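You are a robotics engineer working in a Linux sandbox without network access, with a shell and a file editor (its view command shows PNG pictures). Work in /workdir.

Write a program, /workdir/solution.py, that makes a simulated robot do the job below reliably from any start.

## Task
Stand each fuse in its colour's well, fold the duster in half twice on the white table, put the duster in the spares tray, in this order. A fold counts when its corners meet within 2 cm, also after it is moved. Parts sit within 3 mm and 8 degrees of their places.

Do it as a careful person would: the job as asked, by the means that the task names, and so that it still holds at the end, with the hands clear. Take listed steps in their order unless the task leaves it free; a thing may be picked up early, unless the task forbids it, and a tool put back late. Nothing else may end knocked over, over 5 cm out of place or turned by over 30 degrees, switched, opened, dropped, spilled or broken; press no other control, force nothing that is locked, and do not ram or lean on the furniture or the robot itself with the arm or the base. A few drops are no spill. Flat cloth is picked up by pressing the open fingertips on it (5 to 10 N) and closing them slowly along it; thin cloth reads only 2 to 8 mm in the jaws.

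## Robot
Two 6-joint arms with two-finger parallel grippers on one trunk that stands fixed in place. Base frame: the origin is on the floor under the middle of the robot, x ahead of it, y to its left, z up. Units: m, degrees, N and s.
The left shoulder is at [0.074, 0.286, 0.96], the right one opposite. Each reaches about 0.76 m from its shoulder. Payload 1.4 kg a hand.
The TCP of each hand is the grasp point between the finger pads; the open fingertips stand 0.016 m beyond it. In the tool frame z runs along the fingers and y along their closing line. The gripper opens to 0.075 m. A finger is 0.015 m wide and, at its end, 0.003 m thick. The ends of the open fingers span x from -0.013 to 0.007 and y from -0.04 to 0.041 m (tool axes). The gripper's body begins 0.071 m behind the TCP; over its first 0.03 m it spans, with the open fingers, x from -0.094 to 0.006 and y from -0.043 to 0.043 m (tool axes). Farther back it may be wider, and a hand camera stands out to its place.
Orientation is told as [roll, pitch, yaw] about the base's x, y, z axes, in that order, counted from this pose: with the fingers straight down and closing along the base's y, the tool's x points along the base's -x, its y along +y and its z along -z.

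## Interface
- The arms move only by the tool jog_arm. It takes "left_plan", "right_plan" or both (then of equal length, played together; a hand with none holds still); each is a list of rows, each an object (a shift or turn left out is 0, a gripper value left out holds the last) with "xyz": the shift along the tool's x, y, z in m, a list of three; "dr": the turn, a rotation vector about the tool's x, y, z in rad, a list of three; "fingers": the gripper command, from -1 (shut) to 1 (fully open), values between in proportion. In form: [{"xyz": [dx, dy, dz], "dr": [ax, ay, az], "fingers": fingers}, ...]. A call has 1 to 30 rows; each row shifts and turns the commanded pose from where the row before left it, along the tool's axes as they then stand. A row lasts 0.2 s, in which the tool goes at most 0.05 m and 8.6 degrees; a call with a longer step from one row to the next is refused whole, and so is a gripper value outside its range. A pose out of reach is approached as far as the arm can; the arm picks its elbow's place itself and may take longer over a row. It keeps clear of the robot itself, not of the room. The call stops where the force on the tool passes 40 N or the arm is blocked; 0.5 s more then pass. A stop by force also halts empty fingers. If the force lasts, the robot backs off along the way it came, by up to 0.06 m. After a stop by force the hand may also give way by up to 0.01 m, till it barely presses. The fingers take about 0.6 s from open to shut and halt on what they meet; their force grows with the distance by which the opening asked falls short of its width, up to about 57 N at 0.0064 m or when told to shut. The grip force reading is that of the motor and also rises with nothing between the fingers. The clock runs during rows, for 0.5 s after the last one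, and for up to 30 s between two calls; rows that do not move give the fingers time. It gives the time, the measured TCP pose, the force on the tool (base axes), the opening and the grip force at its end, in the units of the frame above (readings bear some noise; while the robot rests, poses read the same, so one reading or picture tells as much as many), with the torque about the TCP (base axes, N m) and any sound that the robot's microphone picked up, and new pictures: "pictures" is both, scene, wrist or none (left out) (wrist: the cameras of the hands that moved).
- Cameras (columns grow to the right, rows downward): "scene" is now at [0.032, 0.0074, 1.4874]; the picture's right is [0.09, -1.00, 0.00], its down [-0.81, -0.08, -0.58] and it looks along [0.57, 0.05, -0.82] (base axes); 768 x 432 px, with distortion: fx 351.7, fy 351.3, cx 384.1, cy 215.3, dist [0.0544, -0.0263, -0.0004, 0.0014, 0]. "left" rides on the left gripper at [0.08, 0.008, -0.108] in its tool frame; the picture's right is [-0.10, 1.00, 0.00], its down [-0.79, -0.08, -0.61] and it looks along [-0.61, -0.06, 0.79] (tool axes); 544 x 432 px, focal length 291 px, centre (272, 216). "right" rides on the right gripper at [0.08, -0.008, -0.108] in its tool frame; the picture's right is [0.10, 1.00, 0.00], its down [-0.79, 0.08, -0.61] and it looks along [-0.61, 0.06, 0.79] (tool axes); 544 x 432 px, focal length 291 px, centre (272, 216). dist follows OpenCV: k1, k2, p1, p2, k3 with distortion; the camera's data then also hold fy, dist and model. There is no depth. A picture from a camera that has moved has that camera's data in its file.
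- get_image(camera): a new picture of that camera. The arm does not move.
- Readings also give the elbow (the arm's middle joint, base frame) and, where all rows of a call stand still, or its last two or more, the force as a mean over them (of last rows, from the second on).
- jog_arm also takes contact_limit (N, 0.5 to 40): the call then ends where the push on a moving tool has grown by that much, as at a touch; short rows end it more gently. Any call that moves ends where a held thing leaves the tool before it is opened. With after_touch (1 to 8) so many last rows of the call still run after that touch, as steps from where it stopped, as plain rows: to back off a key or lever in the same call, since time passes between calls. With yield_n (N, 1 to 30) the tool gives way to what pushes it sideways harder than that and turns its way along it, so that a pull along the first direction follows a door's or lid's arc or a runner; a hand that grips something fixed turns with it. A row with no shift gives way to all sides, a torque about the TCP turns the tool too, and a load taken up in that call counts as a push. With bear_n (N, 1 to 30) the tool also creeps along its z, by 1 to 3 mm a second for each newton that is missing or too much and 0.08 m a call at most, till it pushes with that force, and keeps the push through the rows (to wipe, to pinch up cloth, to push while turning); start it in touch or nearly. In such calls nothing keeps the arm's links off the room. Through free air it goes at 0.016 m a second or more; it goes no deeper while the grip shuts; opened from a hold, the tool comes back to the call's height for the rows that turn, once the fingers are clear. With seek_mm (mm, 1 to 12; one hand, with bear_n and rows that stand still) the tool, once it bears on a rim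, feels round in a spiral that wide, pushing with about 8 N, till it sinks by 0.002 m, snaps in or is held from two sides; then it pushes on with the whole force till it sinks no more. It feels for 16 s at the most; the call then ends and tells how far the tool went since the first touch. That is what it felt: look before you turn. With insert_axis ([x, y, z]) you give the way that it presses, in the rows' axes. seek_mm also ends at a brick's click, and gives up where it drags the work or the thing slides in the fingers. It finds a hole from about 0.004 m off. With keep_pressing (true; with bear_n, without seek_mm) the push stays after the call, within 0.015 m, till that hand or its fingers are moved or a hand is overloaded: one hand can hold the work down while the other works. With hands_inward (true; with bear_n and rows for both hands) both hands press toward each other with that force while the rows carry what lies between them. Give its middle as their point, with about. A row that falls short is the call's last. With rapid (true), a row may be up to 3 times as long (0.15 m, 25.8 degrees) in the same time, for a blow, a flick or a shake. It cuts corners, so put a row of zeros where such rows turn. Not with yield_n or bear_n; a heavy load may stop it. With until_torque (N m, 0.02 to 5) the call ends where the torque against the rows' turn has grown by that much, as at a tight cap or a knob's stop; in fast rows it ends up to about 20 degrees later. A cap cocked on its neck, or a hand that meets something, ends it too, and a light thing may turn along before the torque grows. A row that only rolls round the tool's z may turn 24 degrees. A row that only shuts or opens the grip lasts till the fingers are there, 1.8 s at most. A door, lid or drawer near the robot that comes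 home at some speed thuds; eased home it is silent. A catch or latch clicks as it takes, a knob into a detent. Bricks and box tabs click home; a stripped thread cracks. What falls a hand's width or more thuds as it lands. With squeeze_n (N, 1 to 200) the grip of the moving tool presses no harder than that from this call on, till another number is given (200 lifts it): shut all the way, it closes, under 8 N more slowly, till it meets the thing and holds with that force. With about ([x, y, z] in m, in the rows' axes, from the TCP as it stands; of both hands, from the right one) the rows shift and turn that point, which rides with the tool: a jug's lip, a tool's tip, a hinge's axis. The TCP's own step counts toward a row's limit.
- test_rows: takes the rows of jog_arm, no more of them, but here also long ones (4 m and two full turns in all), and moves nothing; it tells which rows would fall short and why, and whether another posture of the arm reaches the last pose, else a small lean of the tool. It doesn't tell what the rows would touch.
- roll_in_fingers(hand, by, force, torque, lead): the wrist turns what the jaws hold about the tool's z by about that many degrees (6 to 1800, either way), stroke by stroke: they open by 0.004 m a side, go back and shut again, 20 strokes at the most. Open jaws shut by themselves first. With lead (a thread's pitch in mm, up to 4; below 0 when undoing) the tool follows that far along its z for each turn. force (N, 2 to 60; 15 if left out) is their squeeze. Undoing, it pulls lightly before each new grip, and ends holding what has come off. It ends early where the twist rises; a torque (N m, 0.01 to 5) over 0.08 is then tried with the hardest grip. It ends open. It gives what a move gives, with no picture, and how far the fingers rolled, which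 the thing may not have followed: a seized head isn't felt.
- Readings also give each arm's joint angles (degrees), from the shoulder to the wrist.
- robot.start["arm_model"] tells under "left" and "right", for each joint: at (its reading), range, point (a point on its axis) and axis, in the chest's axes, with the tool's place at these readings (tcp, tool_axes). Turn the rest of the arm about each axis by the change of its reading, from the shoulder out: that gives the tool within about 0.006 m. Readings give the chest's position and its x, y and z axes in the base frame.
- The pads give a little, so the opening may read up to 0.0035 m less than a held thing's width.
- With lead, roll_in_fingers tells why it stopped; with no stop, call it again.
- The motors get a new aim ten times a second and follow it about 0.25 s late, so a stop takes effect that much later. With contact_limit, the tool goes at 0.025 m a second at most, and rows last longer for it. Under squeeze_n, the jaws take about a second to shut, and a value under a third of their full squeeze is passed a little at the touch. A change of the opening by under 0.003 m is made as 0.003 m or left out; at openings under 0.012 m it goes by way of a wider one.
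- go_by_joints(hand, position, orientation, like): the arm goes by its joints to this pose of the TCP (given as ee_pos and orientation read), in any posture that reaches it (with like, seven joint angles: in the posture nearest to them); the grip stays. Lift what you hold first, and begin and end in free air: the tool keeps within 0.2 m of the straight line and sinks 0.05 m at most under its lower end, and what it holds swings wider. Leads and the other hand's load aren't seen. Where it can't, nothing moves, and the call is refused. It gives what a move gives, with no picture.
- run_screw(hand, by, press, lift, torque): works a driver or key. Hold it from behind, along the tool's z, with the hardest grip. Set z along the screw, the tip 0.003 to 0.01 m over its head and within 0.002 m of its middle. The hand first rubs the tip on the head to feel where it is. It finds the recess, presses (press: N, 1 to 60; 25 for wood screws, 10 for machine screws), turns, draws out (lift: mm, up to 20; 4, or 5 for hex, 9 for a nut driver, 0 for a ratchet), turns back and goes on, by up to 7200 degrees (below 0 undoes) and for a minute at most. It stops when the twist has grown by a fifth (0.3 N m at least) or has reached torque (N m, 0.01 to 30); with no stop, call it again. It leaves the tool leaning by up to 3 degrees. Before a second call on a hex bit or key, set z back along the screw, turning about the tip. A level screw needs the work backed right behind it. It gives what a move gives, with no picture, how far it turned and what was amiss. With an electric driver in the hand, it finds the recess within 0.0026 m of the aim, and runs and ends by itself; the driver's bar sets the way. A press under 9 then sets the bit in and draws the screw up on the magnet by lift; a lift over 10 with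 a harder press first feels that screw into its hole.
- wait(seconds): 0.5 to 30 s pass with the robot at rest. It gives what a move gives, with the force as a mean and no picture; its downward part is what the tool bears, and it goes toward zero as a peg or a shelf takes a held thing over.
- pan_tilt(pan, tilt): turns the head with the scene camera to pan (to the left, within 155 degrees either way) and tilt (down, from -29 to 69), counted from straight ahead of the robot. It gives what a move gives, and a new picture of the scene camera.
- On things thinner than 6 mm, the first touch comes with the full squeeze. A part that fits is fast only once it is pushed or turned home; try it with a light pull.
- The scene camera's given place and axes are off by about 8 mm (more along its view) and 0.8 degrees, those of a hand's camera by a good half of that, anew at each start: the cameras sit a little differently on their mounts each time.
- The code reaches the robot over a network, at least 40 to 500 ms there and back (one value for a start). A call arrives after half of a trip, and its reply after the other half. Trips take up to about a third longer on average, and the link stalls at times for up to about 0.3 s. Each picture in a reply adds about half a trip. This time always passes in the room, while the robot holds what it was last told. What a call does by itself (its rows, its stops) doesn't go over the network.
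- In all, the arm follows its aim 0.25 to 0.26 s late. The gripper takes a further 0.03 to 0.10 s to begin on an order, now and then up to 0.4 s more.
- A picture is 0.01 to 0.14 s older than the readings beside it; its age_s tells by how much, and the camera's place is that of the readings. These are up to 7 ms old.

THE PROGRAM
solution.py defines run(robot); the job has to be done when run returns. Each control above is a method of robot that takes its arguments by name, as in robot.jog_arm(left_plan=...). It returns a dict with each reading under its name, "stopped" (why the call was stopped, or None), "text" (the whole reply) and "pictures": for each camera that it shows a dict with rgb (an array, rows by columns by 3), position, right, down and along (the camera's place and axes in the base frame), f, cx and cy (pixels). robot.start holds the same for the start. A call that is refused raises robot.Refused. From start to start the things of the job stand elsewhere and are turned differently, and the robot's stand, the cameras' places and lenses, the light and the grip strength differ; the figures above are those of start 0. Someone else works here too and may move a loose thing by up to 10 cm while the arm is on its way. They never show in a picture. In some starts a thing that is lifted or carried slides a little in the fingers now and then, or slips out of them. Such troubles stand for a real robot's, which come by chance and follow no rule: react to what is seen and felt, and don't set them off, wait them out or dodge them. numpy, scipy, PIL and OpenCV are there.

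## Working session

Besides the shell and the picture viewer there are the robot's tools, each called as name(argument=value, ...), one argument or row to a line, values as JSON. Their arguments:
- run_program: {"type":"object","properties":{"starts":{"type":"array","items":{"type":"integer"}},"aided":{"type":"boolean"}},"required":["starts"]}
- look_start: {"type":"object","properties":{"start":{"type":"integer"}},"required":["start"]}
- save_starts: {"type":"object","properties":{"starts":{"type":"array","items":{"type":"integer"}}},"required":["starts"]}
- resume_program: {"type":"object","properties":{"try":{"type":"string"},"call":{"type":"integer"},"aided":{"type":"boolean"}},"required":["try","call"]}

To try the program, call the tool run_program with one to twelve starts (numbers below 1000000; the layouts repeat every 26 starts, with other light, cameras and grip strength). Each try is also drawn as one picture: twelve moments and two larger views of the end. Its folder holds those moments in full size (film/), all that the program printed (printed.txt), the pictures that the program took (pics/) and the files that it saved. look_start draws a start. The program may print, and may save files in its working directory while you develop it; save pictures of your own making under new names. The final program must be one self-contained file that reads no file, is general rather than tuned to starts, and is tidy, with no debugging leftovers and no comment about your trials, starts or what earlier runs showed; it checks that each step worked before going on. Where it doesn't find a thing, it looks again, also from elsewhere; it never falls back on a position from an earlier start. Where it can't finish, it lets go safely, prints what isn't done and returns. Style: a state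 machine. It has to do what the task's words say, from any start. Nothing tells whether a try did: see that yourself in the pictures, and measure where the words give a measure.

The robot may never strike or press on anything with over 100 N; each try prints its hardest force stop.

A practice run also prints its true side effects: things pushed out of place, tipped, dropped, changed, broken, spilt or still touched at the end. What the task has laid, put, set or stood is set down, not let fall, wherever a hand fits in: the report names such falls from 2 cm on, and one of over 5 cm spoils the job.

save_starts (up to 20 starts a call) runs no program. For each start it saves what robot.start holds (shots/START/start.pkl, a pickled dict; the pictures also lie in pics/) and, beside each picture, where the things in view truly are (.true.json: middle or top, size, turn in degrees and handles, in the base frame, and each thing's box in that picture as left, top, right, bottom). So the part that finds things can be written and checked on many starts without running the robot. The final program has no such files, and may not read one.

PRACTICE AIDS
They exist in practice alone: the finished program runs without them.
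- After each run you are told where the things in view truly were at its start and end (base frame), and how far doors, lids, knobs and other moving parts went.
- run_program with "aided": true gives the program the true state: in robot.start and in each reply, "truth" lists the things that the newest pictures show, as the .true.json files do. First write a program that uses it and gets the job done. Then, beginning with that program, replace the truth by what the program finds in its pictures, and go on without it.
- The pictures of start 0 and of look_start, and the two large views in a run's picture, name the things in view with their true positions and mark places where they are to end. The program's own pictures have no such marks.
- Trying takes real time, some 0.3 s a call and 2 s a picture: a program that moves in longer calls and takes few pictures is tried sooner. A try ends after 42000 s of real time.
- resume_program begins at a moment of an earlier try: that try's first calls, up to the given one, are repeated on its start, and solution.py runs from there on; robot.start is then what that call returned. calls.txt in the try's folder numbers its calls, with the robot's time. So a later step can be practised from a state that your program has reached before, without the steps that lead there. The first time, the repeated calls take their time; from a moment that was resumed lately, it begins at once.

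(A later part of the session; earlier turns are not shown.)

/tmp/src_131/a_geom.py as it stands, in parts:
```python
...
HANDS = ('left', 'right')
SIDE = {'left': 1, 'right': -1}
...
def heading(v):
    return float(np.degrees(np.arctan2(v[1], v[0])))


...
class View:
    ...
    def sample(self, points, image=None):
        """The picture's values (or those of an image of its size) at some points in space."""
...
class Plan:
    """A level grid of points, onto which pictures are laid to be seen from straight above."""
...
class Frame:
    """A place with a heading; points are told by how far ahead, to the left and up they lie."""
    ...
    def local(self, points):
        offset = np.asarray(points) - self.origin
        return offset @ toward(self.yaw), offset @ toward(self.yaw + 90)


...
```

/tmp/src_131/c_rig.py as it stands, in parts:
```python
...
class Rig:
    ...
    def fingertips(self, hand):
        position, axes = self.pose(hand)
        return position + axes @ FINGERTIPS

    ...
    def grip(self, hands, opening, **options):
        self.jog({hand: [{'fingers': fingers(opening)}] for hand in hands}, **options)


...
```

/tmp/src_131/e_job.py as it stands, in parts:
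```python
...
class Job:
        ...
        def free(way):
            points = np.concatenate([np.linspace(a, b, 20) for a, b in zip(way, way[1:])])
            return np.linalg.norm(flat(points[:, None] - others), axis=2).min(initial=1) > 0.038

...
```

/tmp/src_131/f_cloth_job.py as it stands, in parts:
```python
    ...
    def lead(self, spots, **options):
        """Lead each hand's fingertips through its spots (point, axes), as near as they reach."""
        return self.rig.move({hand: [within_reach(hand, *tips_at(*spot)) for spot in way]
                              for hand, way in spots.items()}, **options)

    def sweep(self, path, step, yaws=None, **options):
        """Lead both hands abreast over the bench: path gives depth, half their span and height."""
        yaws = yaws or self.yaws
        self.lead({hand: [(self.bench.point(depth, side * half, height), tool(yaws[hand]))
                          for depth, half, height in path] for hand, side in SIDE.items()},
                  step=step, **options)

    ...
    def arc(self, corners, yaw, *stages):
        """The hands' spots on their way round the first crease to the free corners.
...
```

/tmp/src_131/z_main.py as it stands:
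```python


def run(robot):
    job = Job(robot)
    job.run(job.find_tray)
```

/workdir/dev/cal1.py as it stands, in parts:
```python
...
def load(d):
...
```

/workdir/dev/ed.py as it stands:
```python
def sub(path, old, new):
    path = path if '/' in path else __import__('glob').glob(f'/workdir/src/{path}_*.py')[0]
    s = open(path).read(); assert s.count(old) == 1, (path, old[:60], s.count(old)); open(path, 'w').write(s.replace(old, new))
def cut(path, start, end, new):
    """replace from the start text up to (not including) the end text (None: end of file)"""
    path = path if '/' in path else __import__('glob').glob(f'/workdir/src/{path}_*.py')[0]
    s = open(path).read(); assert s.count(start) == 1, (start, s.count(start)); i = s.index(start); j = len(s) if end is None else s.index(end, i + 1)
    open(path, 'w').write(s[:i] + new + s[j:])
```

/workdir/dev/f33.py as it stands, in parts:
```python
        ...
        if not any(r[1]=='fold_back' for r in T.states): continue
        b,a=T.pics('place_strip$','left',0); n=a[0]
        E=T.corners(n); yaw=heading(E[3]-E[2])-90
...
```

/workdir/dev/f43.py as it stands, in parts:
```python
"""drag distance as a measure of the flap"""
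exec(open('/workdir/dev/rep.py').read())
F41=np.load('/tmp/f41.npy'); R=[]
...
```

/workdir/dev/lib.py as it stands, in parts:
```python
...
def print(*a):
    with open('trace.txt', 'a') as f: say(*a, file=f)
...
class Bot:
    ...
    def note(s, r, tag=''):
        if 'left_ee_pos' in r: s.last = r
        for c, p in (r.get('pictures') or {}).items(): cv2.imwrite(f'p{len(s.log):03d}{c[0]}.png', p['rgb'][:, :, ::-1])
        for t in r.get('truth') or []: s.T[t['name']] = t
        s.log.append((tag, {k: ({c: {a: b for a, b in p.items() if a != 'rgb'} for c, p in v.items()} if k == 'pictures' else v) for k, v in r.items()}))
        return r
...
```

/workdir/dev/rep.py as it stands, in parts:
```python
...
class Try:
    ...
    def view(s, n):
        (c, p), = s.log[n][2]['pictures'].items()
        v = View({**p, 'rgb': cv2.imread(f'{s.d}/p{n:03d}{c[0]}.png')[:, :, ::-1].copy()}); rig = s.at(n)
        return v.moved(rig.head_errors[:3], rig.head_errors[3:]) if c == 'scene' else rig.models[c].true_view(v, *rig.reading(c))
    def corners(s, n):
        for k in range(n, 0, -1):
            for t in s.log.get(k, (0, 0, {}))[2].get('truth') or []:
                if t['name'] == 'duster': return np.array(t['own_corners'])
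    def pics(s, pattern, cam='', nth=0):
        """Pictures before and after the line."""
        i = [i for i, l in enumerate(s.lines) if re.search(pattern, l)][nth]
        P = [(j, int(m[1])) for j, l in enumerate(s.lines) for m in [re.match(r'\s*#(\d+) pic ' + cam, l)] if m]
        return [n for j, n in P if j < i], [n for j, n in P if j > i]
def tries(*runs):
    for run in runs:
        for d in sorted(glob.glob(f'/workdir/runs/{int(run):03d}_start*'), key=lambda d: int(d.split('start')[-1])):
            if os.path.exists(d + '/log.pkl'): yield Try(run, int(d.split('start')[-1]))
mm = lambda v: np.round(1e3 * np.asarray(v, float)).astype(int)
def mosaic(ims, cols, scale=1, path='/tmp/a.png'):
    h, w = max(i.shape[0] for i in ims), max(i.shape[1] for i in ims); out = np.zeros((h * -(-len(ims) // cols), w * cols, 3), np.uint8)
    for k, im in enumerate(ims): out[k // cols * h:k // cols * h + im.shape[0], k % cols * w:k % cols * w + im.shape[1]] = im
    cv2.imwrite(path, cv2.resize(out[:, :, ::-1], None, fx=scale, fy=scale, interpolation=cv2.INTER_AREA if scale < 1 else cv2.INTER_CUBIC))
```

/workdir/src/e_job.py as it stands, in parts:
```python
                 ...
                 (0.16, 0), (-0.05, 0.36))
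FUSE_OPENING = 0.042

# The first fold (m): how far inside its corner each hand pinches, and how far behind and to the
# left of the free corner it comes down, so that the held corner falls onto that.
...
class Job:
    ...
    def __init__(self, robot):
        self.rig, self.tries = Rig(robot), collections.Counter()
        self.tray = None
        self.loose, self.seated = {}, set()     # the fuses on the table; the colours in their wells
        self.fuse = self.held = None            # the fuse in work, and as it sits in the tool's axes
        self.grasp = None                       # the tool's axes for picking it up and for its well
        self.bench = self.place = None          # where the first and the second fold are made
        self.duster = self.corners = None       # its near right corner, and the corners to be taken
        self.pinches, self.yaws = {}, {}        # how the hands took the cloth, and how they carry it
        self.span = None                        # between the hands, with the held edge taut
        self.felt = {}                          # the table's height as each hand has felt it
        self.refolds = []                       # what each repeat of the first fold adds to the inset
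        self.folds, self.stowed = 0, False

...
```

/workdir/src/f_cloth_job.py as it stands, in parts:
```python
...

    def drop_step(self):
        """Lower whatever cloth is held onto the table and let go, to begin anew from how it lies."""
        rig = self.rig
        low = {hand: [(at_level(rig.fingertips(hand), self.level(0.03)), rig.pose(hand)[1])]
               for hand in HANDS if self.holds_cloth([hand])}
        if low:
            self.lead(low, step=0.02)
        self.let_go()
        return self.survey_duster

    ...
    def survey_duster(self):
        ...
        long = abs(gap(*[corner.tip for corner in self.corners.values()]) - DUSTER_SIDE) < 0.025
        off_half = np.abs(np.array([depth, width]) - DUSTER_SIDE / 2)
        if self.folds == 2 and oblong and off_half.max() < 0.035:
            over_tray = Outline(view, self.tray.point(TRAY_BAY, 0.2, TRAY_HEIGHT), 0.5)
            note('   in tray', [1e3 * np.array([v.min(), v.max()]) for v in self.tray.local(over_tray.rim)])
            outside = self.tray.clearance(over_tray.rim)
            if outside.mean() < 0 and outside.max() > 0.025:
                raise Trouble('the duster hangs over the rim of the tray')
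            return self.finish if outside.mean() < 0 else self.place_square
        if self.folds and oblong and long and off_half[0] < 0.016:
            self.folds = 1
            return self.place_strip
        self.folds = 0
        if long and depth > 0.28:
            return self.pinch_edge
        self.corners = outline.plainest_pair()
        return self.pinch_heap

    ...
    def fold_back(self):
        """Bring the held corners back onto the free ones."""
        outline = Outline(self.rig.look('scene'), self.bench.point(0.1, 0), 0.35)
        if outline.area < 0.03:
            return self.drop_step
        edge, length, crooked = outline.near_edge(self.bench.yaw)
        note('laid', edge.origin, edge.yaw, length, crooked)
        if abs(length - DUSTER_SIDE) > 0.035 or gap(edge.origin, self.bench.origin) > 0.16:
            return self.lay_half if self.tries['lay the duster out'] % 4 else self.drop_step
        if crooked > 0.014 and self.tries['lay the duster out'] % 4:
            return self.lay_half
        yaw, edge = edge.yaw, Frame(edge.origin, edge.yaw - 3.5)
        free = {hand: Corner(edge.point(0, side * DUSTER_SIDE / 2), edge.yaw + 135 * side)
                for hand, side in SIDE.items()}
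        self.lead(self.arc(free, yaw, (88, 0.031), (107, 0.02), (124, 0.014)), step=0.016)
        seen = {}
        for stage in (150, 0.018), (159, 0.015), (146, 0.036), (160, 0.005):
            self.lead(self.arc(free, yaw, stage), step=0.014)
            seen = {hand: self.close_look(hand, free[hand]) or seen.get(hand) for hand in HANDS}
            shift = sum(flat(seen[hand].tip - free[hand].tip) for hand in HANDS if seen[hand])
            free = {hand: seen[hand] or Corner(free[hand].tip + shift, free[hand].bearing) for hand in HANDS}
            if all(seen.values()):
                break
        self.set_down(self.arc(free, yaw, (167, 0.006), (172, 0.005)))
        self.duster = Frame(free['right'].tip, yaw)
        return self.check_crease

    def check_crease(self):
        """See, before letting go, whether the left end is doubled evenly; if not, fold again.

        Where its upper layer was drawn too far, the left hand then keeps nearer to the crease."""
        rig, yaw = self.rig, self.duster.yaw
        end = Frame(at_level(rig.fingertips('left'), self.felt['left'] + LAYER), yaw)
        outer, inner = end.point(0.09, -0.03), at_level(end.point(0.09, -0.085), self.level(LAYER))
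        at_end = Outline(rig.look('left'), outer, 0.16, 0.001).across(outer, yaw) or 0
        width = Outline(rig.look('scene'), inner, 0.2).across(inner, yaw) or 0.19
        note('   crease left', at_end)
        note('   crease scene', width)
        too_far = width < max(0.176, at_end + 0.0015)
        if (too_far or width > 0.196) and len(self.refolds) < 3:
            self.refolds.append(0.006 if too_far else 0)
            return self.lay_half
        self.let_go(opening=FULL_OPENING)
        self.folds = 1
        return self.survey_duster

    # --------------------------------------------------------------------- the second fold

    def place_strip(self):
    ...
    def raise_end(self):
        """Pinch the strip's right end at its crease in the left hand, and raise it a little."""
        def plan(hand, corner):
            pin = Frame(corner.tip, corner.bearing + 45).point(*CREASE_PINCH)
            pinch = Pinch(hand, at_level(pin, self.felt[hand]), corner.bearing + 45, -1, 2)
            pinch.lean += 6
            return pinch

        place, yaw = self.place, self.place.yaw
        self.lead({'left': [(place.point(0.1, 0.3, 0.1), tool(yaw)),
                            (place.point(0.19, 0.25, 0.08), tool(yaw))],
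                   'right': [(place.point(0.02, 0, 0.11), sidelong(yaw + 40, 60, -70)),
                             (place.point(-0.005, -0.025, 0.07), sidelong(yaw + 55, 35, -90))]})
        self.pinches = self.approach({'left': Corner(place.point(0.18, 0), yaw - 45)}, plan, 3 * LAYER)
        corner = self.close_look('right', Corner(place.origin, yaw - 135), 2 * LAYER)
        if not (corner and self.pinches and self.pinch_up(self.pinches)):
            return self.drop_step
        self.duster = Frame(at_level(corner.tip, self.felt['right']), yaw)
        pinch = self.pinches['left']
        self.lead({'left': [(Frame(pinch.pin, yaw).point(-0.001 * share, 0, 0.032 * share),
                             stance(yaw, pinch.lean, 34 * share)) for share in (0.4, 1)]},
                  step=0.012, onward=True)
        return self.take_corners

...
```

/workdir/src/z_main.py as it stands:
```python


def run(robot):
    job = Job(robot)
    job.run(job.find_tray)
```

```bash
cd /workdir && PYTHONPATH=dev python - <<'E'
from ed import *
sub('f', """        self.lead(self.arc(free, yaw, (88, 0.031), (107, 0.02), (124, 0.014)), step=0.016)
        seen = {}
""", """        drawn, seen = edge.local(self.rig.fingertips('left'))[0], {}
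        self.lead(self.arc(free, yaw, (88, 0.031), (107, 0.02), (124, 0.014)), step=0.016)
""")
sub('f', """        self.duster = Frame(free['right'].tip, yaw)
        return self.check_crease
""", """        self.duster = Frame(free['right'].tip, yaw)
        self.bunched = drawn - edge.local(free['left'].tip)[0] < 0.205
        note('   Lc', round(1e3 * (drawn - edge.local(free['left'].tip)[0])))
        return self.check_crease
""")
sub('f', """        if (too_far or width > 0.196) and len(self.refolds) < 3:
""", """        if self.tries['make the first fold'] < FORCE or too_far and self.bunched and self.tries['make the first fold'] < 4:
            return self.unfold
        if (too_far or width > 0.196) and len(self.refolds) < 3:
""")
sub('f', """    # --------------------------------------------------------------------- the second fold
""", """    def unfold(self):
        \"\"\"Raise the held corners again and turn them ahead, to spread the duster for a new grip.\"\"\"
        self.yaws = {hand: self.bench.yaw - 45 * SIDE[hand] for hand in HANDS}
        self.sweep([(0.1, 0.15, 0.16)], 0.03, dict.fromkeys(HANDS, self.bench.yaw))
        return self.spread

    # --------------------------------------------------------------------- the second fold
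""")
sub('e', """        self.refolds = []   """, """        self.bunched = False                    # whether the left hand's grip has shortened its side
        self.refolds = []   """)
sub('e', "FUSE_OPENING = 0.042\n", "FUSE_OPENING = 0.042\nFORCE = 2\n")
E
python dev/build.py extra=w1 && V=0 python dev/mock.py 3 c 2>&1 | tail -3
```

```text
2148 lines
Not done: stand the fuses in their wells; fold the duster twice; put the duster in the tray
time 5.582985877990723
```

run_program(
  starts=[1560,1561,1562,1563,1564,1565,1566,1567,1568,1569,1577,1582],
  aided=true,
)

```text
start 1560: the program ran to its end; ended at 458 s after 218 calls; force stops 0; side effects: none; picture: runs/132_start1560/film.png
truly, at the start (base frame, m): green spare fuse middle [0.397, -0.263, 0.769], turned -96.0 degrees; red spare fuse middle [0.496, -0.064, 0.769], turned -45.0 degrees; blue spare fuse middle [0.402, -0.377, 0.769], turned -85.0 degrees; yellow spare fuse middle [0.382, -0.162, 0.769], turned -106.0 degrees; white spare fuse middle [0.405, -0.336, 0.769], turned -78.0 degrees; duster middle [0.502, 0.25, 0.762], its own corners [[0.434, 0.33, 0.741], [0.428, 0.2, 0.768], [0.493, 0.147, 0.741], [0.597, 0.379, 0.741]], 29% lying open; white table top [0.581, 0.05, 0.74], turned -77.0 degrees; spares tray top [0.642, -0.243, 0.744], turned -77.0 degrees; spares tray middle [0.612, -0.25, 0.755], turned -77.0 degrees
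truly, at the end (base frame, m): green spare fuse middle [0.397, -0.263, 0.769], turned -96.0 degrees; red spare fuse middle [0.496, -0.064, 0.769], turned -45.0 degrees; blue spare fuse middle [0.402, -0.377, 0.769], turned -85.0 degrees; yellow spare fuse middle [0.382, -0.162, 0.769], turned -106.0 degrees; white spare fuse middle [0.405, -0.336, 0.769], turned -78.0 degrees; duster middle [0.413, 0.36, 0.75], its own corners [[0.322, 0.335, 0.747], [0.407, 0.362, 0.741], [0.28, 0.33, 0.753], [0.601, 0.41, 0.741]], 33% lying open; white table top [0.581, 0.05, 0.74], turned -77.0 degrees; spares tray top [0.642, -0.243, 0.744], turned -77.0 degrees; spares tray middle [0.612, -0.25, 0.755], turned -77.0 degrees
Not done: stand the fuses in their wells; fold the duster twice; put the duster in the tray

start 1561: the program ran to its end; ended at 478 s after 249 calls; force stops 0; side effects: none; picture: runs/132_start1561/film.png
truly, at the start (base frame, m): green spare fuse middle [0.306, -0.33, 0.769], turned -76.0 degrees; red spare fuse middle [0.301, -0.127, 0.769], turned -52.0 degrees; blue spare fuse middle [0.342, -0.467, 0.769], turned -68.0 degrees; yellow spare fuse middle [0.304, -0.233, 0.769], turned -93.0 degrees; white spare fuse middle [0.323, -0.42, 0.769], turned -92.0 degrees; duster middle [0.469, 0.184, 0.762], its own corners [[0.407, 0.269, 0.741], [0.392, 0.139, 0.768], [0.453, 0.082, 0.741], [0.573, 0.306, 0.741]], 29% lying open; white table top [0.533, -0.021, 0.74], turned -81.0 degrees; spares tray top [0.574, -0.318, 0.744], turned -81.0 degrees; spares tray middle [0.544, -0.323, 0.755], turned -81.0 degrees
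truly, at the end (base frame, m): green spare fuse middle [0.306, -0.33, 0.769], turned -76.0 degrees; red spare fuse middle [0.301, -0.127, 0.769], turned -52.0 degrees; blue spare fuse middle [0.342, -0.467, 0.769], turned -68.0 degrees; yellow spare fuse middle [0.304, -0.233, 0.769], turned -93.0 degrees; white spare fuse middle [0.323, -0.42, 0.769], turned -92.0 degrees; duster middle [0.569, -0.328, 0.75], its own corners [[0.48, -0.241, 0.745], [0.507, -0.224, 0.748], [0.51, -0.224, 0.747], [0.485, -0.238, 0.745]], 26% lying open; white table top [0.533, -0.021, 0.74], turned -81.0 degrees; spares tray top [0.574, -0.318, 0.744], turned -81.0 degrees; spares tray middle [0.544, -0.323, 0.755], turned -81.0 degrees
Not done: stand the fuses in their wells

start 1562: the program ran to its end; ended at 590 s after 322 calls; force stops 0; side effects: none; picture: runs/132_start1562/film.png
truly, at the start (base frame, m): green spare fuse middle [0.388, -0.235, 0.769], turned -63.0 degrees; red spare fuse middle [0.471, -0.045, 0.769], turned -35.0 degrees; blue spare fuse middle [0.535, -0.426, 0.769], turned -95.0 degrees; yellow spare fuse middle [0.379, -0.176, 0.769], turned -88.0 degrees; white spare fuse middle [0.423, -0.347, 0.769], turned -59.0 degrees; duster middle [0.492, 0.272, 0.762], its own corners [[0.421, 0.349, 0.741], [0.42, 0.219, 0.768], [0.487, 0.169, 0.741], [0.581, 0.404, 0.741]], 29% lying open; white table top [0.579, 0.076, 0.74], turned -75.0 degrees; spares tray top [0.653, -0.215, 0.744], turned -75.0 degrees
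truly, at the end (base frame, m): green spare fuse middle [0.388, -0.235, 0.769], turned -63.0 degrees; red spare fuse middle [0.471, -0.045, 0.769], turned -35.0 degrees; blue spare fuse middle [0.535, -0.426, 0.769], turned -95.0 degrees; yellow spare fuse middle [0.379, -0.176, 0.769], turned -88.0 degrees; white spare fuse middle [0.423, -0.347, 0.769], turned -59.0 degrees; duster middle [0.431, 0.295, 0.744], its own corners [[0.3, 0.439, 0.755], [0.389, 0.192, 0.744], [0.387, 0.143, 0.755], [0.317, 0.428, 0.741]], 46% lying open; white table top [0.579, 0.076, 0.74], turned -75.0 degrees; spares tray top [0.653, -0.215, 0.744], turned -75.0 degrees; spares tray middle [0.623, -0.223, 0.755], turned -75.0 degrees
Not done: stand the fuses in their wells; fold the duster twice; put the duster in the tray

start 1563: the program ran to its end; ended at 538 s after 311 calls; force stops 0; side effects: none; picture: runs/132_start1563/film.png
truly, at the start (base frame, m): green spare fuse middle [0.298, -0.284, 0.769], turned -94.0 degrees; red spare fuse middle [0.269, -0.168, 0.769], turned -86.0 degrees; blue spare fuse middle [0.311, -0.423, 0.769], turned -100.0 degrees; yellow spare fuse middle [0.285, -0.218, 0.769], turned -92.0 degrees; white spare fuse middle [0.3, -0.333, 0.769], turned -75.0 degrees; duster middle [0.479, 0.199, 0.762], its own corners [[0.423, 0.288, 0.741], [0.398, 0.16, 0.768], [0.455, 0.098, 0.741], [0.592, 0.312, 0.741]], 29% lying open; white table top [0.527, -0.01, 0.74], turned -86.0 degrees; spares tray top [0.545, -0.31, 0.744], turned -86.0 degrees; spares tray middle [0.514, -0.312, 0.755], turned -86.0 degrees
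truly, at the end (base frame, m): green spare fuse middle [0.298, -0.284, 0.769], turned -94.0 degrees; red spare fuse middle [0.269, -0.168, 0.769], turned -86.0 degrees; blue spare fuse middle [0.311, -0.423, 0.769], turned -100.0 degrees; yellow spare fuse middle [0.285, -0.218, 0.769], turned -92.0 degrees; white spare fuse middle [0.3, -0.333, 0.769], turned -75.0 degrees; duster middle [0.403, 0.291, 0.743], its own corners [[0.284, 0.442, 0.761], [0.369, 0.165, 0.752], [0.388, 0.086, 0.741], [0.295, 0.441, 0.741]], 49% lying open; white table top [0.527, -0.01, 0.74], turned -86.0 degrees; spares tray top [0.545, -0.31, 0.744], turned -86.0 degrees; spares tray middle [0.514, -0.312, 0.755], turned -86.0 degrees
Not done: stand the fuses in their wells; fold the duster twice; put the duster in the tray

start 1564: the program ran to its end; ended at 408 s after 231 calls; force stops 0; side effects: none; picture: runs/132_start1564/film.png
truly, at the start (base frame, m): green spare fuse middle [0.323, -0.283, 0.769], turned -110.0 degrees; red spare fuse middle [0.284, -0.19, 0.769], turned -66.0 degrees; blue spare fuse middle [0.373, -0.461, 0.769], turned -56.0 degrees; yellow spare fuse middle [0.292, -0.111, 0.769], turned -104.0 degrees; white spare fuse middle [0.33, -0.337, 0.769], turned -80.0 degrees; duster middle [0.428, 0.215, 0.762], its own corners [[0.36, 0.296, 0.741], [0.353, 0.166, 0.768], [0.418, 0.112, 0.741], [0.524, 0.343, 0.741]], 29% lying open; white table top [0.504, 0.014, 0.74], turned -78.0 degrees; spares tray top [0.563, -0.28, 0.744], turned -78.0 degrees; spares tray middle [0.532, -0.286, 0.755], turned -78.0 degrees
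truly, at the end (base frame, m): green spare fuse middle [0.323, -0.283, 0.769], turned -110.0 degrees; red spare fuse middle [0.284, -0.19, 0.769], turned -66.0 degrees; blue spare fuse middle [0.373, -0.461, 0.769], turned -56.0 degrees; yellow spare fuse middle [0.292, -0.111, 0.769], turned -104.0 degrees; white spare fuse middle [0.33, -0.337, 0.769], turned -80.0 degrees; duster middle [0.56, -0.292, 0.749], its own corners [[0.47, -0.208, 0.745], [0.465, -0.215, 0.748], [0.468, -0.213, 0.747], [0.47, -0.209, 0.747]], 25% lying open; white table top [0.504, 0.014, 0.74], turned -78.0 degrees; spares tray top [0.563, -0.28, 0.744], turned -78.0 degrees; spares tray middle [0.532, -0.286, 0.755], turned -78.0 degrees
Not done: stand the fuses in their wells

start 1565: the program ran to its end; ended at 497 s after 289 calls; force stops 0; side effects: none; picture: runs/132_start1565/film.png
truly, at the start (base frame, m): green spare fuse middle [0.278, -0.343, 0.769], turned -86.0 degrees; red spare fuse middle [0.401, -0.155, 0.769], turned -119.0 degrees; blue spare fuse middle [0.302, -0.462, 0.769], turned -82.0 degrees; yellow spare fuse middle [0.286, -0.249, 0.769], turned -69.0 degrees; white spare fuse middle [0.277, -0.414, 0.769], turned -82.0 degrees; duster middle [0.454, 0.16, 0.762], its own corners [[0.396, 0.248, 0.741], [0.374, 0.119, 0.768], [0.433, 0.059, 0.741], [0.563, 0.277, 0.741]], 29% lying open; white table top [0.508, -0.048, 0.74], turned -84.0 degrees; spares tray top [0.534, -0.346, 0.744], turned -84.0 degrees; spares tray middle [0.503, -0.35, 0.755], turned -84.0 degrees
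truly, at the end (base frame, m): green spare fuse middle [0.278, -0.343, 0.769], turned -86.0 degrees; red spare fuse middle [0.401, -0.155, 0.769], turned -119.0 degrees; blue spare fuse middle [0.302, -0.462, 0.769], turned -82.0 degrees; yellow spare fuse middle [0.286, -0.249, 0.769], turned -69.0 degrees; white spare fuse middle [0.277, -0.414, 0.769], turned -82.0 degrees; duster middle [0.529, -0.354, 0.75], its own corners [[0.437, -0.272, 0.745], [0.44, -0.275, 0.764], [0.448, -0.279, 0.749], [0.466, -0.289, 0.746]], 25% lying open; white table top [0.508, -0.048, 0.74], turned -84.0 degrees; spares tray top [0.534, -0.346, 0.744], turned -84.0 degrees; spares tray middle [0.503, -0.35, 0.755], turned -84.0 degrees
Not done: stand the fuses in their wells

start 1566: the program ran to its end; ended at 297 s after 152 calls; force stops 0; side effects: none; picture: runs/132_start1566/film.png
truly, at the start (base frame, m): green spare fuse middle [0.244, -0.33, 0.769], turned -75.0 degrees; red spare fuse middle [0.279, -0.18, 0.769], turned -113.0 degrees; blue spare fuse middle [0.249, -0.452, 0.769], turned -67.0 degrees; yellow spare fuse middle [0.251, -0.22, 0.769], turned -80.0 degrees; white spare fuse middle [0.25, -0.405, 0.769], turned -85.0 degrees; duster middle [0.451, 0.155, 0.762], its own corners [[0.396, 0.244, 0.741], [0.37, 0.117, 0.768], [0.426, 0.054, 0.741], [0.565, 0.267, 0.741]], 29% lying open; white table top [0.497, -0.055, 0.74], turned -86.0 degrees; spares tray top [0.511, -0.355, 0.744], turned -86.0 degrees; spares tray middle [0.48, -0.357, 0.755], turned -86.0 degrees
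truly, at the end (base frame, m): green spare fuse middle [0.244, -0.33, 0.769], turned -75.0 degrees; red spare fuse middle [0.279, -0.18, 0.769], turned -113.0 degrees; blue spare fuse middle [0.249, -0.452, 0.769], turned -67.0 degrees; yellow spare fuse middle [0.251, -0.22, 0.769], turned -80.0 degrees; white spare fuse middle [0.25, -0.405, 0.769], turned -85.0 degrees; duster middle [0.477, 0.201, 0.741], its own corners [[0.305, 0.397, 0.741], [0.669, 0.373, 0.746], [0.651, 0.006, 0.751], [0.301, 0.04, 0.767]], 99% lying open; white table top [0.497, -0.055, 0.74], turned -86.0 degrees; spares tray top [0.511, -0.355, 0.744], turned -86.0 degrees; spares tray middle [0.48, -0.357, 0.755], turned -86.0 degrees
Not done: stand the fuses in their wells; fold the duster twice; put the duster in the tray

start 1567: the program ran to its end; ended at 497 s after 278 calls; force stops 0; side effects: none; picture: runs/132_start1567/film.png
truly, at the start (base frame, m): green spare fuse middle [0.346, -0.268, 0.769], turned -77.0 degrees; red spare fuse middle [0.345, -0.072, 0.769], turned -89.0 degrees; blue spare fuse middle [0.474, -0.442, 0.769], turned -98.0 degrees; yellow spare fuse middle [0.299, -0.18, 0.769], turned -73.0 degrees; white spare fuse middle [0.337, -0.315, 0.769], turned -67.0 degrees; duster middle [0.425, 0.256, 0.762], its own corners [[0.354, 0.333, 0.741], [0.354, 0.203, 0.768], [0.421, 0.153, 0.741], [0.514, 0.389, 0.741]], 29% lying open; white table top [0.513, 0.06, 0.74], turned -75.0 degrees; spares tray top [0.589, -0.23, 0.744], turned -75.0 degrees; spares tray middle [0.559, -0.238, 0.755], turned -75.0 degrees
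truly, at the end (base frame, m): green spare fuse middle [0.346, -0.268, 0.769], turned -77.0 degrees; red spare fuse middle [0.383, -0.066, 0.751], turned -76.0 degrees; blue spare fuse middle [0.474, -0.442, 0.769], turned -98.0 degrees; yellow spare fuse middle [0.299, -0.18, 0.769], turned -73.0 degrees; white spare fuse middle [0.337, -0.315, 0.769], turned -67.0 degrees; duster middle [0.592, -0.235, 0.749], its own corners [[0.511, -0.154, 0.745], [0.477, -0.169, 0.746], [0.515, -0.155, 0.75], [0.515, -0.157, 0.748]], 27% lying open; white table top [0.513, 0.06, 0.74], turned -75.0 degrees; spares tray top [0.589, -0.23, 0.744], turned -75.0 degrees; spares tray middle [0.559, -0.238, 0.755], turned -75.0 degrees
Not done: stand the fuses in their wells

start 1568: the program ran to its end; ended at 476 s after 238 calls; force stops 0; side effects: none; picture: runs/132_start1568/film.png
truly, at the start (base frame, m): green spare fuse middle [0.317, -0.218, 0.769], turned -60.0 degrees; red spare fuse middle [0.285, -0.092, 0.769], turned -85.0 degrees; blue spare fuse middle [0.364, -0.336, 0.769], turned -61.0 degrees; yellow spare fuse middle [0.292, -0.138, 0.769], turned -83.0 degrees; white spare fuse middle [0.337, -0.283, 0.769], turned -91.0 degrees; duster middle [0.402, 0.316, 0.762], its own corners [[0.329, 0.391, 0.741], [0.331, 0.261, 0.768], [0.4, 0.212, 0.741], [0.488, 0.45, 0.741]], 29% lying open; white table top [0.493, 0.121, 0.74], turned -74.0 degrees; spares tray top [0.575, -0.167, 0.744], turned -74.0 degrees; spares tray middle [0.545, -0.176, 0.755], turned -74.0 degrees
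truly, at the end (base frame, m): green spare fuse middle [0.317, -0.218, 0.769], turned -60.0 degrees; red spare fuse middle [0.285, -0.092, 0.769], turned -85.0 degrees; blue spare fuse middle [0.364, -0.336, 0.769], turned -61.0 degrees; yellow spare fuse middle [0.292, -0.138, 0.769], turned -83.0 degrees; white spare fuse middle [0.337, -0.283, 0.769], turned -91.0 degrees; duster middle [0.426, 0.32, 0.742], its own corners [[0.28, 0.46, 0.741], [0.411, 0.116, 0.745], [0.39, 0.18, 0.75], [0.285, 0.461, 0.753]], 50% lying open; white table top [0.493, 0.121, 0.74], turned -74.0 degrees; spares tray top [0.575, -0.167, 0.744], turned -74.0 degrees; spares tray middle [0.545, -0.176, 0.755], turned -74.0 degrees
Not done: stand the fuses in their wells; fold the duster twice; put the duster in the tray

start 1569: the program ran to its end; ended at 467 s after 270 calls; force stops 0; side effects: none; picture: runs/132_start1569/film.png
truly, at the start (base frame, m): green spare fuse middle [0.271, -0.331, 0.769], turned -81.0 degrees; red spare fuse middle [0.283, -0.128, 0.769], turned -116.0 degrees; blue spare fuse middle [0.303, -0.453, 0.769], turned -103.0 degrees; yellow spare fuse middle [0.26, -0.198, 0.769], turned -113.0 degrees; white spare fuse middle [0.3, -0.408, 0.769], turned -74.0 degrees; duster middle [0.437, 0.182, 0.762], its own corners [[0.376, 0.267, 0.741], [0.359, 0.138, 0.768], [0.42, 0.08, 0.741], [0.542, 0.303, 0.741]], 29% lying open; white table top [0.5, -0.024, 0.74], turned -82.0 degrees; spares tray top [0.538, -0.321, 0.744], turned -82.0 degrees; spares tray middle [0.507, -0.326, 0.755], turned -82.0 degrees
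truly, at the end (base frame, m): green spare fuse middle [0.271, -0.331, 0.769], turned -81.0 degrees; red spare fuse middle [0.283, -0.128, 0.769], turned -116.0 degrees; blue spare fuse middle [0.303, -0.453, 0.769], turned -103.0 degrees; yellow spare fuse middle [0.26, -0.198, 0.769], turned -113.0 degrees; white spare fuse middle [0.3, -0.408, 0.769], turned -74.0 degrees; duster middle [0.538, -0.328, 0.749], its own corners [[0.446, -0.248, 0.746], [0.447, -0.247, 0.751], [0.451, -0.249, 0.75], [0.462, -0.26, 0.747]], 25% lying open; white table top [0.5, -0.024, 0.74], turned -82.0 degrees; spares tray top [0.538, -0.321, 0.744], turned -82.0 degrees; spares tray middle [0.507, -0.326, 0.755], turned -82.0 degrees
Not done: stand the fuses in their wells

start 1577: the program ran to its end; ended at 419 s after 227 calls; force stops 0; side effects: none; picture: runs/132_start1577/film.png
truly, at the start (base frame, m): green spare fuse middle [0.344, -0.306, 0.769], turned -85.0 degrees; red spare fuse middle [0.368, -0.11, 0.769], turned -98.0 degrees; blue spare fuse middle [0.382, -0.433, 0.769], turned -71.0 degrees; yellow spare fuse middle [0.324, -0.259, 0.769], turned -60.0 degrees; white spare fuse middle [0.365, -0.375, 0.769], turned -80.0 degrees; duster middle [0.441, 0.207, 0.762], its own corners [[0.371, 0.285, 0.741], [0.369, 0.155, 0.768], [0.436, 0.104, 0.741], [0.532, 0.338, 0.741]], 29% lying open; white table top [0.526, 0.01, 0.74], turned -76.0 degrees; spares tray top [0.597, -0.282, 0.744], turned -76.0 degrees; spares tray middle [0.567, -0.29, 0.755], turned -76.0 degrees
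truly, at the end (base frame, m): green spare fuse middle [0.344, -0.306, 0.769], turned -85.0 degrees; red spare fuse middle [0.368, -0.11, 0.769], turned -98.0 degrees; blue spare fuse middle [0.382, -0.433, 0.769], turned -71.0 degrees; yellow spare fuse middle [0.324, -0.259, 0.769], turned -60.0 degrees; white spare fuse middle [0.365, -0.375, 0.769], turned -80.0 degrees; duster middle [0.411, 0.289, 0.743], its own corners [[0.299, 0.453, 0.762], [0.388, 0.1, 0.766], [0.405, 0.094, 0.741], [0.309, 0.436, 0.741]], 51% lying open; white table top [0.526, 0.01, 0.74], turned -76.0 degrees; spares tray top [0.597, -0.282, 0.744], turned -76.0 degrees; spares tray middle [0.567, -0.29, 0.755], turned -76.0 degrees
Not done: stand the fuses in their wells; fold the duster twice; put the duster in the tray

start 1582: the program ran to its end; ended at 516 s after 282 calls; force stops 0; side effects: none; picture: runs/132_start1582/film.png
truly, at the start (base frame, m): green spare fuse middle [0.356, -0.258, 0.769], turned -73.0 degrees; red spare fuse middle [0.36, -0.096, 0.769], turned -88.0 degrees; blue spare fuse middle [0.412, -0.395, 0.769], turned -78.0 degrees; yellow spare fuse middle [0.344, -0.151, 0.769], turned -85.0 degrees; white spare fuse middle [0.382, -0.335, 0.769], turned -79.0 degrees; duster middle [0.438, 0.271, 0.762], its own corners [[0.364, 0.345, 0.741], [0.368, 0.215, 0.768], [0.437, 0.167, 0.741], [0.523, 0.406, 0.741]], 29% lying open; white table top [0.531, 0.077, 0.74], turned -73.0 degrees; spares tray top [0.614, -0.211, 0.744], turned -73.0 degrees; spares tray middle [0.584, -0.22, 0.755], turned -73.0 degrees
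truly, at the end (base frame, m): green spare fuse middle [0.356, -0.258, 0.769], turned -73.0 degrees; red spare fuse middle [0.36, -0.096, 0.769], turned -88.0 degrees; blue spare fuse middle [0.412, -0.395, 0.769], turned -78.0 degrees; yellow spare fuse middle [0.344, -0.151, 0.769], turned -85.0 degrees; white spare fuse middle [0.382, -0.335, 0.769], turned -79.0 degrees; duster middle [0.612, -0.219, 0.75], its own corners [[0.547, -0.127, 0.745], [0.507, -0.142, 0.745], [0.536, -0.128, 0.753], [0.561, -0.142, 0.747]], 26% lying open; white table top [0.531, 0.077, 0.74], turned -73.0 degrees; spares tray top [0.614, -0.211, 0.744], turned -73.0 degrees; spares tray middle [0.584, -0.22, 0.755], turned -73.0 degrees
Not done: stand the fuses in their wells
```

```bash
cd /workdir; R=$(ls runs | tail -1 | cut -c1-3); cat > dev/f44.py <<'E'
"""course of the first fold"""
exec(open('/workdir/dev/rep.py').read())
sp=lambda e: int(round(1e3*max(np.linalg.norm(a-b) for a in e for b in e)))
for T in tries(*sys.argv[1:]):
    out=[]
    for l in T.lines:
        m=re.match(r'#(\d+) t=\S+ (\w+)',l)
        if m and m[2] in ('spread','unfold','pinch_heap','drop_step','finish'): out.append(m[2][:6])
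        if m and m[2] in ('place_strip','take_corners'):
            E=T.corners(int(m[1])); y=heading(E[3]-E[2])-90; out.append(f"{m[2][:5]} L{mm(Frame(E[3],y).local(E[0])).tolist()} R{mm(Frame(E[2],y).local(E[1])).tolist()}".replace(', ',','))
        if m and m[2] in ('place_square','finish'): out.append(f'={sp(T.corners(int(m[1])))}')
        if l.startswith('taut'): out.append('t'+l.split()[1])
        if l.startswith('   Lc'): out.append('Lc'+l.split()[1])
        if l.startswith('   crease'): out.append(str(mm(float(l.split()[2]))))
    print(T.start,*out)
E
python dev/f44.py $R
```

```text
1560 pinch_ spread t337 Lc242 191 189 unfold spread drop_s drop_s drop_s t366 t366 t367 drop_s pinch_ drop_s pinch_ drop_s pinch_
1561 pinch_ spread t340 Lc245 183 189 unfold spread t338 Lc218 161 170 t339 t339 Lc206 172 184 place L[12,11] R[-1,-3] take_ L[19,9] R[1,-1] =30 finish =35
1562 pinch_ spread t348 Lc251 167 185 unfold spread spread t344 t344 t344 Lc194 159 172 unfold spread t345 t345 t346 t345 Lc249 195 189 t346 t344 t345 t345 Lc247 148 190 place L[-13,12] R[3,12] take_ L[-13,17] R[1,23] drop_s place L[-13,17] R[1,84] take_ L[-12,13] R[2,118] drop_s place L[-14,15] R[14,47]
1563 pinch_ spread t346 Lc224 182 186 unfold spread t343 t342 t342 Lc197 166 170 unfold spread t346 Lc209 184 170 t347 Lc214 191 173 t349 Lc215 182 179 t350 Lc222 179 178 place L[-1,1] R[-23,12] take_ L[-15,6] R[-17,8] drop_s place L[-15,5] R[-13,84] take_ L[-10,4] R[-21,82] drop_s place L[-10,4] R[2,81]
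1564 pinch_ spread t334 Lc209 181 188 unfold spread t339 Lc187 181 189 place L[-1,3] R[1,-2] take_ L[-1,2] R[0,-2] =9 finish =9
1565 pinch_ spread t341 Lc243 194 189 unfold spread t347 t347 t346 Lc220 177 175 t346 t347 t346 t346 Lc228 181 189 place L[-36,23] R[0,21] take_ L[-30,21] R[3,-6] =37 finish =35
1566 pinch_ spread spread t356 t355 Lc237 196 187 unfold spread drop_s pinch_ spread pinch_ drop_s pinch_
1567 pinch_ spread t346 Lc240 195 190 unfold spread drop_s t337 t337 Lc210 161 162 t338 Lc216 164 177 place L[11,13] R[12,1] take_ L[25,9] R[-2,-4] =42 finish =41
1568 pinch_ spread t346 Lc231 188 189 unfold spread t339 Lc211 161 171 t339 Lc229 182 190 place L[-5,1] R[-1,-3] take_ L[-5,0] R[7,-11] drop_s place L[-5,-1] R[4,-71] take_ L[-5,1] R[-5,-27] drop_s place L[-5,1] R[-3,-67]
1569 pinch_ spread t338 Lc177 180 186 unfold spread drop_s t340 t339 t340 Lc209 184 188 place L[-9,15] R[0,-1] take_ L[-9,16] R[6,-15] =22 finish =20
1577 pinch_ spread t340 Lc202 174 185 unfold spread t338 t338 t337 Lc205 160 169 unfold spread t344 Lc240 184 176 t345 Lc249 191 181 t344 Lc252 191 186 t345 Lc249 184 196 place L[5,10] R[-22,10] drop_s pinch_
1582 pinch_ spread t342 Lc182 174 184 unfold spread t343 Lc228 183 172 t340 Lc216 169 167 t343 Lc212 177 171 t342 Lc215 190 180 place L[-3,10] R[29,-3] take_ L[-1,5] R[28,-8] =46 finish =54
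```

```bash
cd /workdir && cat > /tmp/v.py <<'E'
exec(open('/workdir/dev/rep.py').read())
ims=[]
for T in tries(132):
    if T.start in (1560,1566,1567,1569): continue
    try:
        P=T.pics(' unfold$','scene')[1]
        sv=T.pics(' pinch_edge$','scene',1)
        for n in (sv[0][-1],sv[1][0],T.pics(' place_strip$','scene')[0][-1]):
            im=np.ascontiguousarray(T.view(n).sample(Plan([0.48,0.2,0.74],0.27,0.00125).points).astype(np.uint8)); cv2.putText(im,f'{T.start} {n}',(5,25),0,0.9,(0,0,255),2); ims.append(im)
    except Exception as e: print(T.start,e)
mosaic(ims,6,0.55)
E
python /tmp/v.py
```

```text
(no output)
```

View /tmp/a.png

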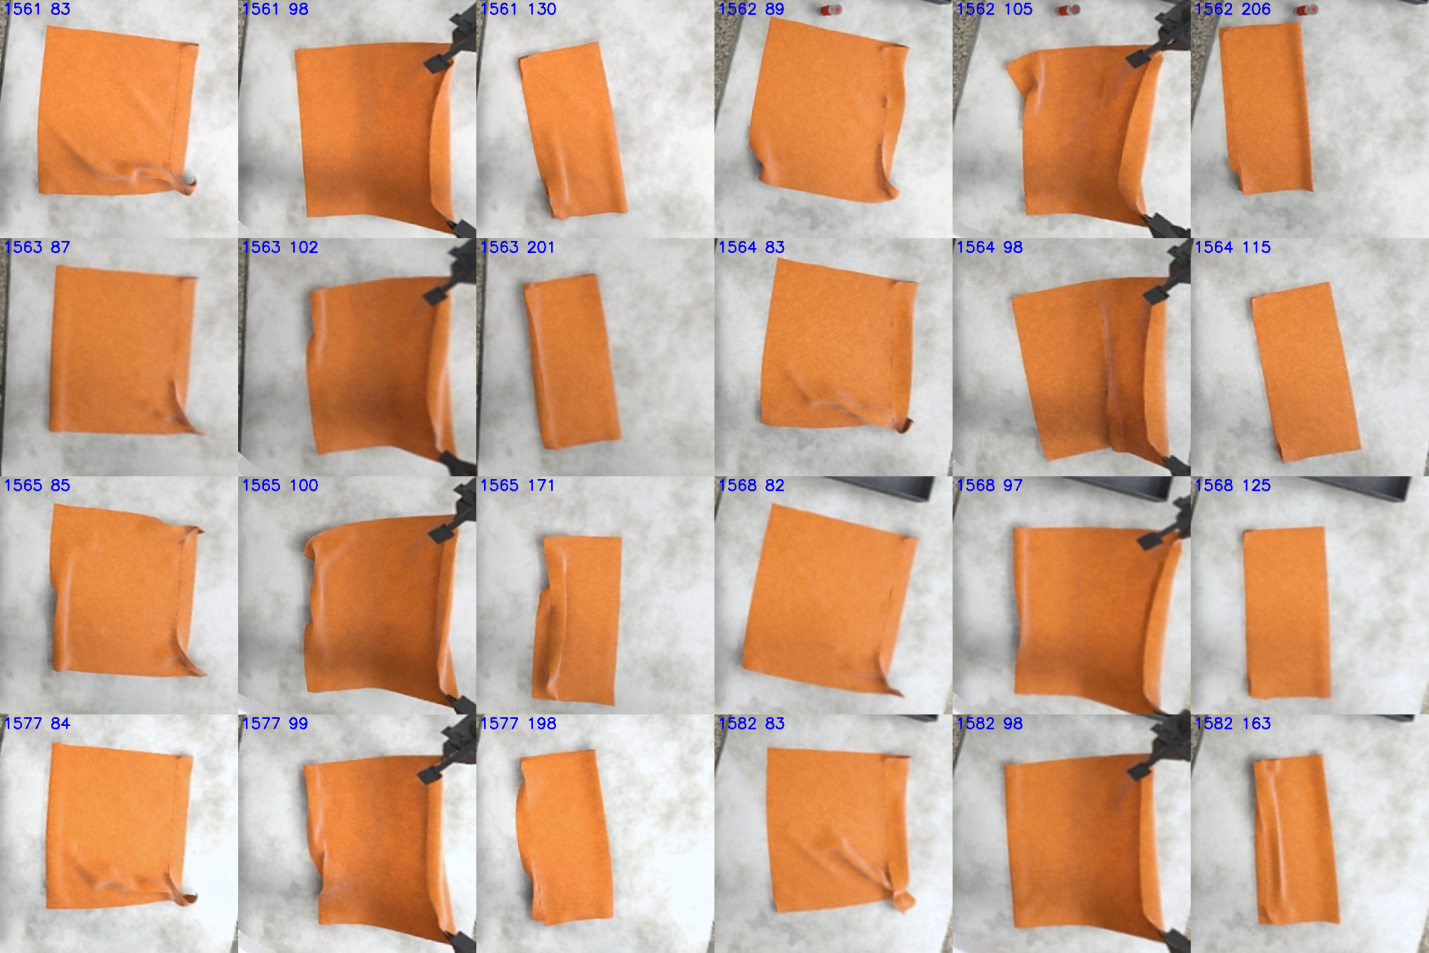

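```bash
cd /workdir && cp -r src /tmp/src_132 && cp /tmp/src_131/* src/ 2>/dev/null; python - <<'E'
import numpy as np
np.set_printoptions(linewidth=200,threshold=100000)
F=np.load('/tmp/f41.npy').astype(int); R=np.load('/tmp/f43.npy'); Lc={(r[0],r[1]):r[4] for r in R}
multi=sorted({(r[0],r[1]) for r in F if r[2]>0},key=lambda k:Lc.get(k,0))
print('run start Lc span | per fold: add tips near far scene | released slid')
for k in multi:
    rows=F[(F[:,0]==k[0])&(F[:,1]==k[1])]
    print(*k,Lc.get(k),rows[0][3],'|',' | '.join(' '.join(map(str,r[4:9])) for r in rows),'||',*rows[-1][12:])
E
```

```text
run start Lc span | per fold: add tips near far scene | released slid
120 1352 165 338 | 0 30 -5 170 172 | 6 36 70 169 182 || 36 38
118 1357 166 358 | 0 27 -14 149 172 | 6 34 -11 155 173 | 12 39 -9 159 172 | 18 45 -8 165 175 || -3 99
118 1334 171 333 | 0 30 -2 186 189 | 6 38 -4 171 186 || 31 99
99 1263 176 337 | 0 30 -6 182 184 | 6 37 -5 173 185 || 22 16
99 1271 183 335 | 0 31 -5 163 174 | 6 38 -10 167 188 || 8 7
128 2036 183 336 | 0 29 0 166 171 | 6 36 -6 182 186 | 12 41 -3 183 182 | 18 47 -10 184 192 || 47 35
82 1227 183 358 | 0 22 -4 174 176 | 0 21 -3 175 174 | 0 24 0 170 173 | 0 23 -2 174 175 || -2 -17
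83 1254 188 349 | 0 25 -42 151 202 | 0 25 -4 172 186 || -4 -4
82 1202 189 344 | 0 25 -3 163 172 | 0 23 13 184 183 || -22 -24
116 1286 189 337 | 0 31 -4 183 182 | 6 36 -5 173 187 || 9 3
99 1265 190 350 | 0 27 -22 169 185 | 6 33 -28 152 186 || 2 5
116 1277 199 334 | 0 31 -11 185 192 | 6 37 -8 178 190 || -1 -2
83 1253 207 345 | 0 29 -37 157 204 | 0 30 -19 180 197 | 6 34 -12 181 195 || 3 2
119 1344 210 338 | 0 31 -7 188 189 | 6 35 -4 188 188 | 12 43 -7 176 188 || 1 99
80 1122 211 344 | 0 25 -38 158 203 | 0 25 -3 187 188 | 7 32 -3 179 190 || -1 -2
81 1150 214 348 | 0 25 -4 188 190 | 7 31 24 171 188 || -3 -2
80 1075 222 334 | 0 27 -7 191 192 | 7 35 -6 189 191 | 14 42 -6 175 189 || -1 -2
116 1275 222 340 | 0 29 -5 188 192 | 6 36 -6 174 191 || -2 -1
119 1305 222 344 | 0 29 -4 189 188 | 6 34 -3 178 188 || 0 99
116 1284 227 335 | 0 32 -4 193 189 | 6 37 -5 175 186 || -2 -2
117 1344 230 348 | 0 28 -6 190 187 | 6 34 -6 175 186 || -5 99
80 1110 231 346 | 0 25 -5 191 191 | 7 32 -5 176 189 || 0 0
119 1330 232 342 | 0 28 -3 192 188 | 6 34 -2 194 189 | 12 40 -2 178 189 || 0 99
128 1461 233 350 | 0 27 -4 191 186 | 6 32 -3 194 188 | 12 37 -3 183 186 | 18 46 -3 182 188 || 1 2
128 2015 234 339 | 0 29 -5 186 184 | 6 35 -4 193 189 | 12 41 -5 188 188 | 18 47 38 177 187 || -1 0
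99 1261 234 338 | 0 29 -9 183 191 | 6 35 -9 188 191 | 12 43 -9 185 189 | 18 48 -7 177 191 || 1 0
118 1329 234 345 | 0 28 -4 190 189 | 6 35 -6 174 186 || 1 99
81 1191 235 350 | 0 23 -5 181 177 | 7 30 -4 190 182 | 14 36 -4 196 186 | 21 42 -4 191 186 || -2 -2
119 1357 235 344 | 0 29 -3 185 188 | 6 35 -4 175 190 || 1 99
122 1462 237 352 | 0 27 -5 189 189 | 6 31 -5 191 189 | 12 37 -4 187 188 | 18 45 -4 177 188 || 0 0
83 1255 238 339 | 0 31 -2 194 192 | 6 36 -4 189 189 | 12 43 -2 190 189 | 18 47 -1 189 189 || -2 -3
82 1207 238 339 | 0 27 -10 183 188 | 7 34 -8 189 190 | 14 42 -8 173 188 || -1 -1
117 1345 240 345 | 0 28 -38 160 206 | 0 27 -2 177 189 || -1 99
120 1368 241 335 | 0 32 -7 186 189 | 6 38 -5 181 187 | 12 42 -5 175 188 || 3 3
118 1330 242 345 | 0 27 -2 194 189 | 6 32 -2 196 190 | 12 41 -3 179 188 || -3 99
116 1291 243 342 | 0 28 -8 179 187 | 6 36 -8 187 193 | 12 40 -9 177 190 || -5 -5
99 1262 244 338 | 0 31 -6 185 188 | 6 36 -5 180 187 || -6 -6
128 2024 247 338 | 0 29 -5 185 186 | 6 35 -3 172 186 || 0 1
81 1166 249 346 | 0 25 -5 186 188 | 7 30 -5 187 189 | 14 38 -5 173 188 || -2 -4
116 1289 250 340 | 0 30 -6 184 186 | 6 34 -5 188 186 | 12 41 -3 192 188 | 18 47 -2 194 189 || -6 -6
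```

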